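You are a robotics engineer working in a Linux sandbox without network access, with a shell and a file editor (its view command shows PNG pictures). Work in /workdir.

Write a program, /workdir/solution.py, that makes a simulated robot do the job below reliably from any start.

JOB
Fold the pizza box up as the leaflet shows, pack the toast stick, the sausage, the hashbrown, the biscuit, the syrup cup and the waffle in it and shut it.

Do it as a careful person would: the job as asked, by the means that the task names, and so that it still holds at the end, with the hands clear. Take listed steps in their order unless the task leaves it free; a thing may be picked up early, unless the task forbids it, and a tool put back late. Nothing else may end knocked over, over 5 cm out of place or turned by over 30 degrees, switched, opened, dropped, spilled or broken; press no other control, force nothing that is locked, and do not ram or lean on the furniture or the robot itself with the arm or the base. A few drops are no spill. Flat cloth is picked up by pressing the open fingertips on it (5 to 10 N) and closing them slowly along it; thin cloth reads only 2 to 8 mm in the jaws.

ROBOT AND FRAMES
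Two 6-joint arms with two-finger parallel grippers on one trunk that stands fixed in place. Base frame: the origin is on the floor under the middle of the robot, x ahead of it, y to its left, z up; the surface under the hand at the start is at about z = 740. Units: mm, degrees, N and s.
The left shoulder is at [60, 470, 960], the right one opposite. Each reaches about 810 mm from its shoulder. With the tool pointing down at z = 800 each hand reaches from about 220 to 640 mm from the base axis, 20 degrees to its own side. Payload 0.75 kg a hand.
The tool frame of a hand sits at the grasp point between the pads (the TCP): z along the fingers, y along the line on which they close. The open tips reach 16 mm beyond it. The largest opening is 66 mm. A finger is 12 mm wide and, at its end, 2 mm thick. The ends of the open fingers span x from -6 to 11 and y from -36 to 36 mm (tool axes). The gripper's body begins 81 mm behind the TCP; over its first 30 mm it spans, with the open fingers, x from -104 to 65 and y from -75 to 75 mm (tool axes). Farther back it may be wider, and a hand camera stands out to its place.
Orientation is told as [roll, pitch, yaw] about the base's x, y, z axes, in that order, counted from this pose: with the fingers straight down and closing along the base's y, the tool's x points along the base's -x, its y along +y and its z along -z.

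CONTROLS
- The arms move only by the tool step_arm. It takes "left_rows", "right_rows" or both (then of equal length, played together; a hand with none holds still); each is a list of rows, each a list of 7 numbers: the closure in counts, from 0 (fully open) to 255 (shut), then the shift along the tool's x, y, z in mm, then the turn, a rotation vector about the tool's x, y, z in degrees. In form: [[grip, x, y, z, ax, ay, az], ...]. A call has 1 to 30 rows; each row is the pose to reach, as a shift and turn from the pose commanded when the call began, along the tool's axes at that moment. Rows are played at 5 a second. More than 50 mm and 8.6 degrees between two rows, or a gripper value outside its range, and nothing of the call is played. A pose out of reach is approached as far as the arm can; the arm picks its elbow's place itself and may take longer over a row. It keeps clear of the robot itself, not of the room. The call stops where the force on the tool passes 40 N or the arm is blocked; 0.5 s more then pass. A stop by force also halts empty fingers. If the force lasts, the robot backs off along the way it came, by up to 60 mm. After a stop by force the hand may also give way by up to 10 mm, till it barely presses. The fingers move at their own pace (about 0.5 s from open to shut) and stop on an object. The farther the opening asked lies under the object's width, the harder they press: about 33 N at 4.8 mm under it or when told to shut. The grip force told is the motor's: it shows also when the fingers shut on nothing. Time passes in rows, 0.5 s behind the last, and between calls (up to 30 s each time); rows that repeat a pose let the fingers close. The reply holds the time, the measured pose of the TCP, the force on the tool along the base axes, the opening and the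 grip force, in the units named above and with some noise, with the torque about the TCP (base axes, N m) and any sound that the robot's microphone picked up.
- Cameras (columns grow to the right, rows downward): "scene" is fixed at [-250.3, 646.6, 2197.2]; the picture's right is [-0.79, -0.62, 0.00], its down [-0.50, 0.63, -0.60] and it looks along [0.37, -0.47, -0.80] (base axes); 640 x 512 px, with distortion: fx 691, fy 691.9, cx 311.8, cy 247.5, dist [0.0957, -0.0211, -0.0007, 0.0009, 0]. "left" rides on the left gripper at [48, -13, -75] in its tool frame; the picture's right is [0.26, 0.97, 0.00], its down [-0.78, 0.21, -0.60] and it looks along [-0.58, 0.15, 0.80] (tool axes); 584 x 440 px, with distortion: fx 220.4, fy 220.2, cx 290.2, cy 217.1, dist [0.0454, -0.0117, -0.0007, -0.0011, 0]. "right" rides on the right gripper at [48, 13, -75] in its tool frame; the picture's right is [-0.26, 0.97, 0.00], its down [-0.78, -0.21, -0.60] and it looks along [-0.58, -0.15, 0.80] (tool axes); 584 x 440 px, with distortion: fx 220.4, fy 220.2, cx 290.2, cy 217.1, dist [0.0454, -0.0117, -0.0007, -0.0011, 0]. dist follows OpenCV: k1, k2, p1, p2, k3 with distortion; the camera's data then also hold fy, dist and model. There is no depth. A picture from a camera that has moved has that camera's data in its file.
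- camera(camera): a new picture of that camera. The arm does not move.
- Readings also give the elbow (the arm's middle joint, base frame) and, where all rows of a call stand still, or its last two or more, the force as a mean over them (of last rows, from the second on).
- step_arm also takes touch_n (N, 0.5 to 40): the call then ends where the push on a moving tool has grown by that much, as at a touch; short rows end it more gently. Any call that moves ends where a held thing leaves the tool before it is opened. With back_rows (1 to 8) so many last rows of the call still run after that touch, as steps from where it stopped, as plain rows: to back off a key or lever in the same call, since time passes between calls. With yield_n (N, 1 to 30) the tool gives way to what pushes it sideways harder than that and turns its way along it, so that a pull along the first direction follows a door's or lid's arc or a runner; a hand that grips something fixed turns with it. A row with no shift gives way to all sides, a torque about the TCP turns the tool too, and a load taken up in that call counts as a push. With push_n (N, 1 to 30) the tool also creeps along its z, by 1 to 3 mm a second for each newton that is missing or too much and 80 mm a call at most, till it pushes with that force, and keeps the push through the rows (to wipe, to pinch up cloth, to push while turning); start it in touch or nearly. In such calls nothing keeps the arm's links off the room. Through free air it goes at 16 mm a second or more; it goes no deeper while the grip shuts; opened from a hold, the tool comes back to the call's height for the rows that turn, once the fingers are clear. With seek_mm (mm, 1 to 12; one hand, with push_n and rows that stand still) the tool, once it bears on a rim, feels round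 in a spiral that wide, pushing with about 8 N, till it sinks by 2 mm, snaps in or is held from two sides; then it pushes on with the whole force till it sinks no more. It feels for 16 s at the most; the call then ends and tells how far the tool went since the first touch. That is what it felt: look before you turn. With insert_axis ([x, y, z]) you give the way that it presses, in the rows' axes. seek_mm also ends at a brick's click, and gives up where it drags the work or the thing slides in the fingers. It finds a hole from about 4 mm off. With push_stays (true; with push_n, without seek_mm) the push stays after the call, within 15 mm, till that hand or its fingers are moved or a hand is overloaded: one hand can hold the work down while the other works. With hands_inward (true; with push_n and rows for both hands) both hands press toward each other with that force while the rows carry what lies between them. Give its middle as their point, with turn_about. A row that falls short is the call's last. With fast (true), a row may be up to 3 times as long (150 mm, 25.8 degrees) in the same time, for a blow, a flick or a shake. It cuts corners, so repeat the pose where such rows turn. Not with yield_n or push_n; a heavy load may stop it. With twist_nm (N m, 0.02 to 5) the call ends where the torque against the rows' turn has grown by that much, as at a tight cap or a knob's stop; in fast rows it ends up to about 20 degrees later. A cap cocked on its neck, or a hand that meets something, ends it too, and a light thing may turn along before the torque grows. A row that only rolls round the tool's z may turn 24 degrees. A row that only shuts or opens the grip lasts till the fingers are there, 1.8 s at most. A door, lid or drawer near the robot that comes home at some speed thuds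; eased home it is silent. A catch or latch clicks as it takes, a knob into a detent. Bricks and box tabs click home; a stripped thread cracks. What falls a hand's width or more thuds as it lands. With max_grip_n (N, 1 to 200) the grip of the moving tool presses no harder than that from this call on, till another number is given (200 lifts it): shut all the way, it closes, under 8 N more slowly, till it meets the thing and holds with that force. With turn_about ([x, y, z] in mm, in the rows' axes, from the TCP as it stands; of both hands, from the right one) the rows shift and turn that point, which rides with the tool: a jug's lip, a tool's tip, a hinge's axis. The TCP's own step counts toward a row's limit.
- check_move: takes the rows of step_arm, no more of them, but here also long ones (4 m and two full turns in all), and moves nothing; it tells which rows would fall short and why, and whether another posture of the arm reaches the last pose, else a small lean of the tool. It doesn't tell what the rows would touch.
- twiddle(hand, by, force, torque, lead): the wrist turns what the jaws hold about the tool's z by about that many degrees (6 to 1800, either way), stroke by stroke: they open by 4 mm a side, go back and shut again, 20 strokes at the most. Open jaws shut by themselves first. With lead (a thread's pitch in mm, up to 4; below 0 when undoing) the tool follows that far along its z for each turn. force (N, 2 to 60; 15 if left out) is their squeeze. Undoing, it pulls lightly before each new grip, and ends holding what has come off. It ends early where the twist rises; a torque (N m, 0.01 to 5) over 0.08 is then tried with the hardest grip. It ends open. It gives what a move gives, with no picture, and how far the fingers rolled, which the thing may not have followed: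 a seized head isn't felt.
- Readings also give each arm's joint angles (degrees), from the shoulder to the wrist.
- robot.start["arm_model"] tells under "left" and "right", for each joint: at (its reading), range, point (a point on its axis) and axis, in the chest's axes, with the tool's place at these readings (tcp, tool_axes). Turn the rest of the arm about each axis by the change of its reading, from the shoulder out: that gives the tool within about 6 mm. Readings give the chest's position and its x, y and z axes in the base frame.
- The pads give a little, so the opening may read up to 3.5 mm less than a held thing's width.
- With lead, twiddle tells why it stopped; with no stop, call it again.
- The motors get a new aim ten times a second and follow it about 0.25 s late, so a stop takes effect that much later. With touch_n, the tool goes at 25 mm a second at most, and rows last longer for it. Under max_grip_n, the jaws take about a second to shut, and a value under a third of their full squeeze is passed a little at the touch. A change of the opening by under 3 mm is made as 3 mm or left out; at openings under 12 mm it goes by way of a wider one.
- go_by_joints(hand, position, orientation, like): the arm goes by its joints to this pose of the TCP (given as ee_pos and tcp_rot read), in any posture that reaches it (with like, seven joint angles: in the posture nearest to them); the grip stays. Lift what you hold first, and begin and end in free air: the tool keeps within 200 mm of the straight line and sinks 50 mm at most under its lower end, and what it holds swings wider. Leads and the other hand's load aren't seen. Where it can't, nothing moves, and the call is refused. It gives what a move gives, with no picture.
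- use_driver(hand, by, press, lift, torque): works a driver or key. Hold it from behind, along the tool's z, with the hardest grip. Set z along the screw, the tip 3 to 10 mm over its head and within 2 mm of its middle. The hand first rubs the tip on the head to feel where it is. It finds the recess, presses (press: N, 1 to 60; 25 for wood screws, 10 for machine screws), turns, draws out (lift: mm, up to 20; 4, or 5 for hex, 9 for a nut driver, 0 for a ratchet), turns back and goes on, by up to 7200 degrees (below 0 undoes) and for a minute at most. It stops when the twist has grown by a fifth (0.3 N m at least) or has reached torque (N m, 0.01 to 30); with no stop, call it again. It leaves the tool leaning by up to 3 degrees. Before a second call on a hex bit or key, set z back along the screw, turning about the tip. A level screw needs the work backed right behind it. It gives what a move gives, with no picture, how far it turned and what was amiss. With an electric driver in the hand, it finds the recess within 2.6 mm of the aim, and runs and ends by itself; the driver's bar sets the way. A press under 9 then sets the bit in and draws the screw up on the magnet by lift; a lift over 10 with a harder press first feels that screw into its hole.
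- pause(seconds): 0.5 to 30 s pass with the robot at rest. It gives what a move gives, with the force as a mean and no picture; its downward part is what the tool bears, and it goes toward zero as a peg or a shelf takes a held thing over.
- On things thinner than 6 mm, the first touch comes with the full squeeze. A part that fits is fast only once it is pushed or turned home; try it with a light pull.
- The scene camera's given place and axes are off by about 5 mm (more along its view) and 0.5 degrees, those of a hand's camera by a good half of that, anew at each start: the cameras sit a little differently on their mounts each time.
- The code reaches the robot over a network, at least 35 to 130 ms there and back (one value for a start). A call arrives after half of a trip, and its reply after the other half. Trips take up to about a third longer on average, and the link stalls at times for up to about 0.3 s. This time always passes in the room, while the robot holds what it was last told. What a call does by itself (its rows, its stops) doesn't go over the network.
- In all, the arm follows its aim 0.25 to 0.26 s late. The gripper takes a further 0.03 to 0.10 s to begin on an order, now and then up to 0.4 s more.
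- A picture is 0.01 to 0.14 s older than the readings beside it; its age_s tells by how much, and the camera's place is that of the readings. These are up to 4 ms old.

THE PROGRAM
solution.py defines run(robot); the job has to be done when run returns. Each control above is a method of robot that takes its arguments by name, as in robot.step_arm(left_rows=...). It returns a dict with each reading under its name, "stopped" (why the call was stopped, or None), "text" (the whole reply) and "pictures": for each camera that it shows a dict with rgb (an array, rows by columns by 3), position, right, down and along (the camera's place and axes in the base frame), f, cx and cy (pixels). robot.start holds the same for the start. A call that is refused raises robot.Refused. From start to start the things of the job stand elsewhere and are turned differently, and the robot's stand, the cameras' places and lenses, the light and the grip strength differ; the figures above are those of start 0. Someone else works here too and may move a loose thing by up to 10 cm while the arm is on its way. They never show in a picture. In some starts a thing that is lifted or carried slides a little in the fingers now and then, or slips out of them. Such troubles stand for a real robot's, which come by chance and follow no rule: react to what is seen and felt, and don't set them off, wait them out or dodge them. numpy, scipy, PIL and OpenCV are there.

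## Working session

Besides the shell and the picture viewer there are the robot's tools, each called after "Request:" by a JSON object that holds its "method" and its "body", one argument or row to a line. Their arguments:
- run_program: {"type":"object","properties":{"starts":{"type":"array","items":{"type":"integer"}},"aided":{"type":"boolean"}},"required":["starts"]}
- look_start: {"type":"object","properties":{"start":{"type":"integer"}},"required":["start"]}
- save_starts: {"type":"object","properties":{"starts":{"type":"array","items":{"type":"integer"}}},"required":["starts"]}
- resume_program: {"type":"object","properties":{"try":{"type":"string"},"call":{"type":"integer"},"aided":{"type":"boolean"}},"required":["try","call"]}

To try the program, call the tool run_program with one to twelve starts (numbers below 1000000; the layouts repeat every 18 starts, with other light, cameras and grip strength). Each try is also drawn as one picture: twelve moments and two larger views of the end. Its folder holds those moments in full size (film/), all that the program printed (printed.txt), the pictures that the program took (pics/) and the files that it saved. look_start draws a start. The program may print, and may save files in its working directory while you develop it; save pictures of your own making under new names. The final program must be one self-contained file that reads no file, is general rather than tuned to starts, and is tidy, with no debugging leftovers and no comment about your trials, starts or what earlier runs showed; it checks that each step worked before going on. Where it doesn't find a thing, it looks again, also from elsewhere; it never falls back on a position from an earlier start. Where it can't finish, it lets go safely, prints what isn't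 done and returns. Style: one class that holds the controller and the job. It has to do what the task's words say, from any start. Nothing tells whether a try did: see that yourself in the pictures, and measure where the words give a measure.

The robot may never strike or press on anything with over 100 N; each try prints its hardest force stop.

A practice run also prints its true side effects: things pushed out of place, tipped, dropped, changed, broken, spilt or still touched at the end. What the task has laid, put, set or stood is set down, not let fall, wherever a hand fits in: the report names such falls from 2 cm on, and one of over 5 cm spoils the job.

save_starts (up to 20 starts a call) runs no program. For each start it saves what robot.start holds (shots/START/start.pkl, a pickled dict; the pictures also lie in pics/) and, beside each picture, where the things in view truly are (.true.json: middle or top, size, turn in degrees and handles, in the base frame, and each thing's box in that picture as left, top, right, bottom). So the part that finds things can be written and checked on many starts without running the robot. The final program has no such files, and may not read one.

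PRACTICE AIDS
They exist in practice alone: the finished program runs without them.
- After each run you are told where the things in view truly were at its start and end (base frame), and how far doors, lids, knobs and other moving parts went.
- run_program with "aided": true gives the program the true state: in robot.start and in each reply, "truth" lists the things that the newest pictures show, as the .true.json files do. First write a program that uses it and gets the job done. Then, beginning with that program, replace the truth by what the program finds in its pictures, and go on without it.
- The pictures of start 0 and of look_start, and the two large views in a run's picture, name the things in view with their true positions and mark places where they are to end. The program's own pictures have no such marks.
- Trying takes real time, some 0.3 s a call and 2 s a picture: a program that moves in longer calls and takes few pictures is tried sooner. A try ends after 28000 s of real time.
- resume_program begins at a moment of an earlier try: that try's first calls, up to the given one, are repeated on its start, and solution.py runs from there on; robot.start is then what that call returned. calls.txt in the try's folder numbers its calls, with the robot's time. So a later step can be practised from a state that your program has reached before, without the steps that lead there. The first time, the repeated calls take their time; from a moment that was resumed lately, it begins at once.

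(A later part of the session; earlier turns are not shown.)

```bash
cd /workdir && ls && wc -l src/*.py && cat src/a_head.py
```

```text
__pycache__
cam.py
ctl.py
exp
fit0.py
job.py
kin.py
lg.sh
lg1.sh
lg2.sh
lgs.sh
mk.sh
pics
runs
shots
solution.py
src
src_old2
src_old3
src_old4
src_old5
src_old6
src_old7
src_old8
start0
v
   309 src/a_head.py
   257 src/b_motion.py
   271 src/c_vision.py
   153 src/c_wplace.py
   250 src/d_fold.py
   237 src/e_walls.py
   286 src/f_food.py
    39 src/x_job.py
   159 src/z_dev.py
  1961 total
"""Folds a flat pizza box blank, packs six foods into it and shuts it.

Units are mm, degrees and N. A hand's pose is that of its tip: the middle of the line
between the two fingertips. The box frame lies on the table under the middle of the box's
floor, with y toward the front wall, x toward the far side wall and z up.
"""
import re
from collections import namedtuple
from functools import partial
from itertools import product

import cv2
import numpy as np
from scipy.ndimage import map_coordinates
from scipy.spatial.transform import Rotation

X, Y, Z = np.eye(3)
HANDS = ("left", "right")
TABLE = 740.0

# The arms.
SHOULDER = {"left": np.array([60.0, 470.0, 960.0]), "right": np.array([60.0, -470.0, 960.0])}
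MIRROR = {"left": np.array([-1, 1, 1, -1, 1, -1]), "right": np.ones(6)}
UPPER_ARM, FOREARM, HAND_LENGTH = np.array([60.0, 0.0, 300.0]), 300.0, 199.7
JOINT_LOW = np.array([-172, -100, 24, -172, -102, -172])
JOINT_HIGH = np.array([172, 67, 174, 172, 122, 172])
STIFFNESS = np.array([1.4, 5.0, 5.3, 1.4, 2.5, 0.25])  # N m per degree
TIP = np.array([3.0, 0.0, 16.0])
DOWN = np.diag([-1.0, 1.0, -1.0])
OPEN = 66.0
TIP_THICKNESS, TIP_WIDTH = 2.3, 10.0
PIN = 15.0  # the force that pins the card to the table
HULL = np.array([(0, 40, -117, 38), (0, -40, -117, 38), (45, 0, -112, 30), (-80, 0, -115, 26), (0, 0, -50, 25),
                 (0, 0, -170, 45), (0, 0, -220, 50)])  # balls that cover a hand: middle from the tip, radius
STEEPEST = 46.0  # how far the hand leans with a fingertip on the table

PARKED = {"left": np.array([290.0, 470.0, 1000.0]), "right": np.array([190.0, -700.0, 1060.0])}
BEAM = 200.0  # no part of a hand may come nearer to the robot's frame than this x

# The map of the table.
MAP_CORNER, MAP_SIZE, MAP_STEP = np.array([0.0, -1100.0]), (1000, 1800), 5.0

# The blank: for each panel its parent, a point and the axis of its crease, and its outline.
CARD = 3.0


def mirrored(half):
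    return half + [(-x, y) for x, y in half[::-1]]


def blank_panels():
    panels = {
        "floor": (None, (0, 0), X, mirrored([(96.5, 101.5), (96.5, -101.5)])),
        "front": ("floor", (0, 101.5), X, mirrored([(97.8, 154.6), (97.8, 101.5)])),
        "top": ("front", (0, 154.6), X, mirrored([(92.5, 161.4), (96.5, 154.6)])),
        "inner": ("top", (0, 161.4), X, mirrored(
            [(36, 211.5), (37.5, 214.3), (68.5, 214.3), (70, 211.5), (92.5, 211.5), (92.5, 161.4)])),
        "back": ("floor", (0, -101.5), -X, mirrored([(96.5, -101.5), (96.5, -157.2)])),
        "lid": ("back", (0, -157.2), -X, mirrored([(92, -157.2), (92, -346)])),
        "flap": ("lid", (0, -346), -X, mirrored([(87, -346), (75, -391)])),
    }
    for name, s in (("far", 1), ("near", -1)):
        parts = {
            name: ("floor", (96.5, 0), -s * Y, [(96.5, 98), (149.7, 98), (149.7, -98), (96.5, -98)]),
            name + " front ear": (name, (0, 98), X, [
                (99.7, 98), (99.7, 157), (138, 157), (148, 137.5), (148, 98)]),
            name + " back ear": (name, (0, -98), -X, [
                (148, -98), (148, -140), (138, -160.3), (99.7, -160.3), (99.7, -98)]),
            name + " wing": ("lid", (92, 0), -s * Y, [
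                (92, -162), (104, -166), (120, -181.5), (136, -208), (136, -323), (92, -340.5)]),
        }
        for part, (parent, (x, y), axis, outline) in parts.items():
            panels[part] = (parent, (s * x, y), axis, [(s * a, b) for a, b in outline][::s])
    return panels


PANELS = blank_panels()
SIDES = {"near": -1, "far": 1}
CREASES = [name for name in PANELS if name != "floor"]
SLOTS = [[(s * 35, 97.6), (s * 35, 92), (s * 71, 92), (s * 71, 97.6)][::s] for s in (1, -1)]

FLAT = 8.0  # a panel under this angle has no gap for a fingertip
HOLD = 15.0  # how long a crease is held bent so that it sets
# Panels that are stood up: length, wanted angle, least angle, and how far they are bent over for that.
STANDING = {"near": (53.2, 84, 76, 156), "far": (53.2, 84, 76, 156), "wing": (44, 85, 78, 155),
            "flap": (45, 92, 88, 165), "inner": (53.5, 75, 58, 150)}

# The board and the foods: size, radius of the corners, colour beside the table's wood, and grain.
Thing = namedtuple("Thing", "size corner tint grain")
THINGS = {
    "board": Thing((190, 300, 12), 0, (-0.03, -0.16, -0.48), 0.03),
    "toast stick": Thing((99, 27, 20), 3, (-0.02, 0.3, 0.32), 0.09),
    "sausage": Thing((85, 20, 20), 9, (0.19, -0.06, -0.45), 0.07),
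    "hashbrown": Thing((80, 48, 17), 14, (0.01, 0.33, 0.27), 0.04),
    "biscuit": Thing((51, 51, 24), 25.5, (-0.12, -0.03, 0.46), 0.03),
    "syrup cup": Thing((46, 46, 22), 23, (0.23, 0.5, 0.0), 0.06),
    "waffle": Thing((55, 55, 17), 2, (0.03, 0.25, 0.0), 0.14),
}
# Where the foods go in the box, lengthwise along its x. This leaves room for the fingers, the wings and the flap.
PACKING = {"toast stick": (-27, -8), "sausage": (-35, -46), "hashbrown": (-36, 44),
           "biscuit": (46, 54), "syrup cup": (52, -3), "waffle": (42, -61)}
CARRY = TABLE + 74  # the fingertips' height at which a food passes over the walls

# Where each quantity sits in the estimator's state.
JOINTS = {"left": slice(0, 6), "right": slice(6, 12)}
MOUNT = {"left": slice(12, 15), "right": slice(15, 18)}
SCENE, BOX, WOBBLE = slice(18, 24), slice(24, 27), slice(27, 33)
FOLD = {name: 33 + i for i, name in enumerate(CREASES)}
STATE_SIZE = 33 + len(CREASES)


Crease = namedtuple("Crease", "origin out sense tilt lean")
Fit = namedtuple("Fit", "state covariance right wrong")  # with the numbers of edge points that fit and that lie on wood
Transfer = namedtuple("Transfer", "cost name hand take put goal")  # take and put are grips: yaw, lean and roll


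class Failed(Exception):
    """A step of the job could not be done."""


def vec(*values):
    return np.array(values, float)


def unit(v):
    return v / (np.linalg.norm(v, axis=-1, keepdims=True) + 1e-12)


def turn(rotvec):
    """The rotation matrix of a rotation vector in degrees."""
    return cv2.Rodrigues(np.radians(np.asarray(rotvec, float)))[0]


def turn_of(matrix):
    return Rotation.from_matrix(matrix).as_rotvec(degrees=True)


def from_rpy(rpy):
    return Rotation.from_euler("xyz", rpy, degrees=True).as_matrix() @ DOWN


def to_rpy(matrix):
    return Rotation.from_matrix(matrix @ DOWN).as_euler("xyz", degrees=True)


def wrap(angle, period=360.0):
    return (angle + period / 2) % period - period / 2


def excess(value):
    return np.maximum(value, 0)


def lasting(angle, held=0.0):
    """The angle to which a crease springs back once it was bent that far for so many seconds."""
    return (0.66 - 0.1 * np.exp(-held / 8)) * (angle - 13.4)


def links(hand, q):
    """The elbow, the wrist, the tip, the tool's axes and the six joint axes."""
    q = q * MIRROR[hand]
    base = turn(Z * q[0])
    fore = base @ turn(Y * (q[1] + q[2]))
    rolled = fore @ turn(Z * q[3])
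    tool = rolled @ turn(Y * q[4]) @ turn(Z * q[5])
    elbow = SHOULDER[hand] + base @ turn(Y * q[1]) @ UPPER_ARM
    wrist = elbow + fore[:, 2] * FOREARM
    axes = np.array([Z, base[:, 1], base[:, 1], fore[:, 2], rolled[:, 1], tool[:, 2]])
    return elbow, wrist, wrist + tool @ (TIP + Z * HAND_LENGTH), tool, axes * MIRROR[hand][:, None]


def forward(hand, q):
    return links(hand, q)[2:4]


def hull(tip, tool):
    return tip + HULL[:, :3] @ tool.T


def arm_balls(hand, q, width):
    """Balls that cover the fingers, the hand and the forearm: their middles and radii."""
    elbow, wrist, tip, tool, _ = links(hand, q)
    fingers = [(0, s * (width + thickness) / 2, -depth, max(thickness / 2, 4.5))
               for depth, thickness in ((4, 4), (13, 7.5), (24, 12), (37, 17), (52, 23), (70, 26)) for s in (1, -1)]
    balls = np.vstack([fingers, HULL[HULL[:, 2] < -80]])
    return (np.vstack([tip + balls[:, :3] @ tool.T, np.linspace(wrist, elbow, 6)[1:]]),
            np.r_[balls[:, 3], np.full(5, 45)])


def outline_distance(places, size, corner):
    """How far places lie outside a rectangle with round corners about the origin; below zero inside it."""
    beyond = np.abs(places[..., :2]) - np.asarray(size)[..., :2] / 2 + np.asarray(corner)[..., None]
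    return np.linalg.norm(excess(beyond), axis=-1) + np.minimum(beyond.max(-1), 0) - corner


def clearance(middles, radii, solids):
    """The least gap between some balls and some slabs: (axes, middles, sizes, corner radii)."""
    axes, places, sizes, corners = solids
    local = np.einsum("bsi,sij->bsj", middles[:, None] - places, axes)
    aside, above = outline_distance(local, sizes, corners), np.abs(local[..., 2]) - sizes[:, 2] / 2
    return ((np.hypot(excess(aside), excess(above)) + np.minimum(np.maximum(aside, above), 0)).min(1) - radii).min()


def symmetry(name):
    """The least turn after which a thing looks the same."""
    (length, width, _), corner = THINGS[name][:2]
    return 180 if length != width else 90 if corner < width / 2 else 15


def inverse(hand, tip, tool, like=None):
    """Joint angles for a pose, the wrist's nearest to `like`; None beyond the arm's reach."""
    wrist = tip - tool @ (TIP + Z * HAND_LENGTH) - SHOULDER[hand]
    upper = np.linalg.norm(UPPER_ARM)
    cosine = (wrist @ wrist - upper ** 2 - FOREARM ** 2) / (2 * upper * FOREARM)
    if abs(cosine) > 1:
        return None
    bend = np.arccos(cosine)
    lean = (np.arctan2(np.hypot(*wrist[:2]), wrist[2])
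            - np.arctan2(FOREARM * np.sin(bend), upper + FOREARM * cosine))
    crook = np.arctan2(UPPER_ARM[0], UPPER_ARM[2])
    arm = np.degrees([np.arctan2(wrist[1], wrist[0]), lean - crook, bend + crook])
    m = (turn(Z * arm[0]) @ turn(Y * (arm[1] + arm[2]))).T @ tool
    roll, pitch, spin = np.degrees([np.arctan2(m[1, 2], m[0, 2]), np.arccos(np.clip(m[2, 2], -1, 1)),
                                    np.arctan2(m[2, 1], -m[2, 0])])
    ways = [np.r_[arm, roll, pitch, spin] * MIRROR[hand],
            np.r_[arm, wrap(roll + 180), -pitch, wrap(spin + 180)] * MIRROR[hand]]
    if like is None:
        return min(ways, key=lambda q: abs(q[3]))
    return min(ways, key=lambda q: np.abs(q - like)[3:].sum())


def pixels(picture, points):
    """Where points, given in the camera's axes, lie in its picture."""
    depth = np.maximum(points[..., 2], 1e-3)
    x, y = points[..., 0] / depth, points[..., 1] / depth
    r = np.minimum(x * x + y * y, 4)
    k1, k2, p1, p2, k3 = picture["dist"]
    gain = 1 + r * (k1 + r * (k2 + r * k3))
    return np.stack([picture["f"] * (x * gain + 2 * p1 * x * y + p2 * (r + 2 * x * x)) + picture["cx"],
                     picture["fy"] * (y * gain + p1 * (r + 2 * y * y) + 2 * p2 * x * y) + picture["cy"]], -1)


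def in_view(points):
    return np.hypot(points[..., 0], points[..., 1]) < 1.9 * points[..., 2]


def camera_axes(picture):
    return np.array([picture["right"], picture["down"], picture["along"]], float).T


def sample(image, where):
    return map_coordinates(image, [where[..., 1], where[..., 0]], order=1, mode="nearest")


def depth_map(mask):
    """How far inside a mask of the table each place lies; below zero outside it."""
    inner, outer = (cv2.distanceTransform(np.uint8(m), cv2.DIST_L2, 5) for m in (mask, ~mask))
    return (inner - outer) * MAP_STEP


def on_map(image, places):
    return sample(image, ((places[..., :2] - MAP_CORNER) / MAP_STEP)[..., ::-1])


def family(name):
    """A panel and all that hang on it."""
    return [name] + [other for child in CREASES if PANELS[child][0] == name for other in family(child)]


def panel_poses(state):
    """For each panel, the rotation and shift from the flat blank to the base frame."""
    x, y, yaw = state[BOX]
    poses = {"floor": (turn(Z * yaw), vec(x, y, TABLE))}
    for name in CREASES:
        parent, (px, py), axis, _ = PANELS[name]
        rotation, shift = poses[parent]
        pivot = vec(px, py, CARD / 2)
        folded = rotation @ turn(axis * state[FOLD[name]])
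        poses[name] = (folded, shift + rotation @ pivot - folded @ pivot)
    return poses


def box_edges():
    """Points along the panels' edges: panel, place, direction, outward normal, and the fold that must be
    bent for a crease to show as an edge (-1 for a cut edge)."""
    names, places, ways, folds = [], [], [], []
    outlines = [(name, PANELS[name][3]) for name in PANELS] + [("floor", slot) for slot in SLOTS]
    for name, outline in outlines:
        for a, b in zip(outline, outline[1:] + outline[:1]):
            a, b = vec(*a, 0), vec(*b, 0)
            length = np.linalg.norm(b - a)
            if length < 9:
                continue
            way = (b - a) / length
            for s in np.linspace(3, length - 3, int(length / 5) + 1):
                beyond = a + way * s + np.cross(Z, way) * 1.0
                joined = [key for key, other in PANELS.items() if key != name
                          and cv2.pointPolygonTest(np.float32(other[3]), tuple(beyond[:2]), False) >= 0]
                if not joined or name in ("front", "top", "lid", *SIDES) and "ear" not in joined[0]:
                    names.append(name)
                    places.append(a + way * s)
                    ways.append(way)
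                    folds.append(FOLD[name if joined[0] == PANELS[name][0] else joined[0]] if joined else -1)
    return np.array(names), np.array(places), np.array(ways), np.cross(Z, ways), np.array(folds)


EDGE_PANEL, EDGE_PLACE, EDGE_WAY, EDGE_OUT, EDGE_FOLD = box_edges()
```

```bash
cd /workdir && cat src/b_motion.py
```

```text
class PizzaBoxJob:
    """The arms' controller, the estimator of arms and box, and the job."""

    def __init__(self, robot):
        self.robot = robot
        self.reading = robot.start
        self.state = np.zeros(STATE_SIZE)
        spread = np.full(STATE_SIZE, 1e-3)
        for hand in HANDS:
            spread[JOINTS[hand]] = [0.7, 0.6, 0.6, 2.2, 2.2, 2.5]
            spread[MOUNT[hand]] = 0.35
        spread[SCENE] = [6, 6, 8, 0.5, 0.5, 0.5]
        self.covariance = np.diag(spread ** 2)
        self.camera_shift = {hand: np.zeros(3) for hand in HANDS}
        self.command = {}
        self.aim = {}
        self.trend = {hand: np.zeros(6) for hand in HANDS}
        self.trim = {hand: np.zeros(6) for hand in HANDS}
        self.effort = {hand: np.zeros(6) for hand in HANDS}
        self.width = {hand: OPEN for hand in HANDS}
        self.force = {hand: np.zeros(3) for hand in HANDS}
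        self.load = {hand: np.zeros(3) for hand in HANDS}
        self.squeeze = 200.0
        self.carrying = False
        self.room = self.support = None
        self.things = {}  # for the board and each food: x, y, the height it lies at, and its turn

    # ------------------------------------------------------------------ the arms

    def call(self, control, **arguments):
        reply = getattr(self.robot, control)(**arguments)
        if "left_ee_pos" in reply:
            self.reading = reply
        return reply

    def read_pose(self, hand):
        tool = from_rpy(self.reading[hand + "_tcp_rot"])
        return vec(*self.reading[hand + "_ee_pos"]) + tool @ TIP, tool

    def read_joints(self, hand):
        rough = np.delete(vec(*self.reading[hand + "_joint angles"]), 2)
        fine = inverse(hand, *self.read_pose(hand), like=rough)
        return rough if fine is None else fine

    def joints(self, hand):
        """The true joint angles, as far as they are known."""
        return self.read_joints(hand) + self.state[JOINTS[hand]]

    def pose(self, hand):
        return forward(hand, self.joints(hand))

    def leeway(self, hand, q):
        """How far each joint is from its limits; below zero for a pose that is out of reach."""
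        if q is None:
            return -np.ones(6)
        read = q - self.state[JOINTS[hand]]
        return np.minimum(read - JOINT_LOW, JOINT_HIGH - read)

    def reaches(self, hand, tip, tool, margin=4.0):
        return self.leeway(hand, inverse(hand, tip, tool)).min() > margin

    def order(self, hand, tip, tool):
        """Commands a pose outright; rows count from the commanded pose, which a stop leaves unknown."""
        self.command[hand] = tip, tool
        self.call("go_by_joints", hand=hand, position=list(map(float, tip - tool @ TIP)),
                  orientation=list(map(float, to_rpy(tool))))

    def anchor(self, hand):
        self.aim[hand], self.force[hand], self.effort[hand] = self.joints(hand), np.zeros(3), np.zeros(6)
        self.order(hand, *self.read_pose(hand))

    def motor_pose(self, hand, q, force, trend):
        """The pose to command so that the soft joints, moving with that trend, are at q and exert the force."""
        elbow, wrist, tip, _, axes = links(hand, q)
        reach = np.hypot(*(wrist - SHOULDER[hand])[:2])
        sag = vec(0, 0.0024 * reach, 0.37, 0, 0, 0)
        friction = vec(0.15, 0.15 + 0.0014 * reach, 0.48, 0.2, 0.27, 0.17)
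        pivots = np.array([SHOULDER[hand]] * 2 + [elbow] + [wrist] * 3)
        torque = np.cross(axes, tip - pivots) @ force / 1000
        lead = friction * trend - sag + torque / STIFFNESS + self.trim[hand] + self.effort[hand]
        return forward(hand, q - self.state[JOINTS[hand]] + lead)

    def play(self, tracks, trend=None):
        """Plays, for each hand, a list of (joint angles, opening, force), one entry a row.

        The lead that overcomes the joints' friction is taken back at the end: a joint that rests has none.
        """
        count = max(len(track) for track in tracks.values()) + 2
        poses = {}
        for hand, track in tracks.items():
            poses[hand] = []
            for k, (q, width, force) in enumerate(track + track[-1:] * (count - len(track))):
                if k < len(track):
                    self.trend[hand] = np.clip((q - self.aim[hand]) / 0.04, -1, 1) if trend is None else trend
                self.aim[hand], self.width[hand], self.force[hand] = q, width, force
                poses[hand].append((*self.motor_pose(hand, q, force, self.trend[hand] * (k <= len(track))), width))
        rows = [{hand: poses[hand][i] for hand in tracks} for i in range(count)]
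        while rows:
            batch, last = [], self.command
            while rows and len(batch) < 30:
                now = rows[0]
                parts = 1 + int(max(max(np.linalg.norm(now[h][0] - last[h][0]) / 47,
                                        np.linalg.norm(turn_of(last[h][1].T @ now[h][1])) / 8.4) for h in tracks))
                last = {h: (*self.between(last[h], now[h], 1 / parts), now[h][2]) for h in tracks}
                if any(np.linalg.norm(turn_of(self.command[h][1].T @ last[h][1])) > 150 for h in tracks):
                    break
                batch.append(last)
                rows = rows[parts == 1:]
            rows = batch[self.send(batch):] + rows

    def send(self, batch):
        """Sends one call's rows; tells how many of them were played."""
        arguments = {}
        for hand in batch[0]:
            tip, tool = self.command[hand]
            arguments[hand + "_rows"] = [
                [float(np.clip(255 * (1 - width / OPEN), 0, 255)),
                 *map(float, (p - r @ TIP - tip + tool @ TIP) @ tool), *map(float, turn_of(tool.T @ r))]
                for p, r, width in (row[hand] for row in batch)]
        reply = self.call("step_arm", max_grip_n=self.squeeze, **arguments)
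        stop = reply["stopped"] or ""
        if "left the tool" in stop and not self.carrying:
            played = int(re.search(r"row (\d+)", stop).group(1))
            for hand, (tip, tool, _) in batch[played - 1].items():
                self.order(hand, tip, tool)
            return played
        if stop or "out of reach" in reply["text"]:
            for hand in batch[0]:
                self.anchor(hand)
            raise Failed("the arm stopped short: " + (stop or "out of reach"))
        for hand in batch[0]:
            self.command[hand] = batch[-1][hand][:2]
        return len(batch)

    @staticmethod
    def between(a, b, share):
        return a[0] + (b[0] - a[0]) * share, a[1] @ turn(turn_of(a[1].T @ b[1]) * share)

    def track(self, hand, waypoints, speed, start=None, least=1):
        """Rows along straight lines through waypoints: (tip, tool[, opening[, force]])."""
        q, width, force = start or (self.aim[hand], self.width[hand], self.force[hand])
        here = forward(hand, q)
        rows = []
        for tip, tool, *rest in waypoints:
            new_width = rest[0] if rest and rest[0] is not None else width
            new_force = rest[1] if len(rest) > 1 else np.zeros(3)
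            count = max(least, int(np.ceil(max(np.linalg.norm(tip - here[0]) / speed,
                                               np.linalg.norm(turn_of(here[1].T @ tool)) / 7.5))))
            for k in range(1, count + 1):
                q = inverse(hand, *self.between(here, (tip, tool), k / count), like=q)
                if self.leeway(hand, q).min() < 0:
                    raise Failed(f"the {hand} hand can't reach {np.round(tip)}")
                rows.append((q, width + (new_width - width) * k / count, force + (new_force - force) * k / count))
            here, width, force = (tip, tool), new_width, new_force
        return rows

    def move(self, hand, *waypoints, speed=35.0):
        self.play({hand: self.track(hand, waypoints, speed)})

    def settle(self, hand, tolerance=1.2, tries=4):
        """In free air, trims the command till the tip rests where it was aimed."""
        for _ in range(tries):
            if np.linalg.norm(self.pose(hand)[0] - forward(hand, self.aim[hand])[0]) < tolerance:
                break
            error = self.aim[hand] - self.joints(hand)
            away = np.abs(error) > [0.05, 0.07, 0.08, 0.2, 0.15, 0.3]
            onward = away & (np.sign(error) * self.trend[hand] > 0.9)
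            self.trim[hand] += np.clip(error, -1, 1) * np.where(onward, 0.9, 0.4 * away)
            self.play({hand: [(self.aim[hand], self.width[hand], self.force[hand])]}, np.sign(error) * away)

    def strive(self, hand):
        """Under a load, asks more of the joints that have given way; tells how far off the tip is."""
        limit = vec(3.5, 1.5, 1.2, 1.5, 1.0, 2.0)
        self.effort[hand] = np.clip(self.effort[hand] + 0.9 * (self.aim[hand] - self.joints(hand)), -limit, limit)
        return np.linalg.norm(self.pose(hand)[0] - forward(hand, self.aim[hand])[0])

    def grip(self, hand, width, rows=1):
        self.play({hand: [(self.aim[hand], width, self.force[hand])] * rows})

    def strain(self, hand, poses):
        """How awkward a series of poses is for the arm: near its limits, with the wrist straight, or close to the
        robot's frame or the other hand."""
        q, cost = None, 0.0
        other = hull(*self.pose(HANDS[hand == "left"]))
        for tip, tool, *_ in poses:
            q = inverse(hand, tip, tool, like=q)
            room = self.leeway(hand, q)
            if room.min() < 4:
                return np.inf
            balls = hull(tip, tool)
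            gap = (np.linalg.norm(balls[:, None] - other, axis=2) - HULL[:, 3] - HULL[:, 3:]).min()
            cost = max(cost, excess(20 - room).sum() + 2 * excess(20 - abs(q[4])) + 2 * excess(20 - gap)
                       + excess(BEAM - (balls[:, 0] - HULL[:, 3]).min()))
        return cost + abs(inverse(hand, *poses[0][:2])[5] - self.aim[hand][5]) / 60

    def crossing(self, hand, start, goal, height, arch):
        """Joint angles from one posture to another, with the tip at least that high and in an arch above that."""
        way = [forward(hand, start + (goal - start) * k / 20) for k in range(21)]
        count = 1 + int(arch / 25 + 20 * max(
            max(np.linalg.norm(b[0] - a[0]) / 42, np.linalg.norm(turn_of(a[1].T @ b[1])) / 7.5) for a, b in zip(way, way[1:])))
        path = []
        for share in np.linspace(0, 1, count + 1)[1:-1]:
            q = start + (goal - start) * share
            _, wrist, place, axes, _ = links(hand, q)
            lift = excess(height - place[2]) + arch * np.sqrt(np.sin(np.pi * share))
            radial = (wrist - SHOULDER[hand]) * [1, 1, 0]
            reach = np.sqrt(excess(max(np.linalg.norm(wrist - SHOULDER[hand]), 575) ** 2
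                                   - (wrist[2] + lift - SHOULDER[hand][2]) ** 2))
            lifted = inverse(hand, place + Z * lift - unit(radial) * excess(np.linalg.norm(radial) - reach), axes, like=q)
            path.append(lifted if self.leeway(hand, lifted).min() > 0 else q)
        return path + [goal]

    def travel(self, hand, tip, tool, width=None, height=TABLE + 110):
        """Goes up to a height, over by the joints (in an arch where the lid is in the way) and straight down to a pose."""
        here, axes = forward(hand, self.aim[hand])
        self.effort[hand] = np.zeros(6)
        width = self.width[hand] if width is None else width
        rows = self.track(hand, [(here + Z * max(height - here[2], 0), axes)], 45) if here[2] < height - 5 else []
        start, opening = (rows[-1][0] if rows else self.aim[hand]), self.width[hand]
        above = tip + Z * max(height - tip[2], 0)
        goal = inverse(hand, above, tool)
        if self.leeway(hand, goal).min() < 0:
            raise Failed(f"the {hand} hand can't reach {np.round(tip)}")
        lid = self.solids(family("lid"))
        path = max((self.crossing(hand, start, goal, min(height, above[2]), arch)
                    for arch in ((0, 70, 140, 210) if self.state[FOLD["back"]] > 15 else (0,))),
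                   key=lambda path: round(min(25, *(clearance(*arm_balls(hand, q, OPEN), lid) for q in path)) / 4))
        rows += [(q, opening + (width - opening) * (k + 1) / len(path), np.zeros(3)) for k, q in enumerate(path)]
        self.play({hand: rows + self.track(hand, [(tip, tool, width)], 30, start=rows[-1])})

    def regulate(self, hand, force, most=9.0):
        """Trims what is asked of the joints toward that force on the world; tells how much push is missing."""
        miss = vec(*self.reading[hand + "_contact_force"]) + force
        miss[:2] -= np.clip(miss[:2], -1.5, 1.5)
        self.force[hand] = self.force[hand] + np.clip(miss * [0.5, 0.5, 0.8], -most, most)
        return -miss[2]

    def bear(self, hand, waypoints, force, speed=7.0, rows=14):
        """Goes through waypoints while the fingertips bear on the card, in the end with that force."""
        track = self.track(hand, waypoints, speed)
        rise = (force - self.load[hand]) / len(track)
        for k in range(0, len(track), rows):
            part = track[k:k + rows]
            self.play({hand: [(q, width, self.force[hand] + rise * (i + 1)) for i, (q, width, _) in enumerate(part)]})
            self.load[hand] = self.load[hand] + rise * len(part)
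            self.regulate(hand, self.load[hand], 4.0)

    def press(self, hand, pose, push):
        """Comes down to a pose and presses till the force is there."""
        self.load[hand] = -Z * push
        track = self.track(hand, [pose], 6)
        self.play({hand: track + [(*track[-1][:2], -Z * push * share) for share in (0, 0.5, 1)]})
        for _ in range(6):
            if abs(self.regulate(hand, -Z * push)) < 3.5:
                return
            self.grip(hand, self.width[hand])
        raise Failed(f"the {hand} hand finds nothing to press on")
```

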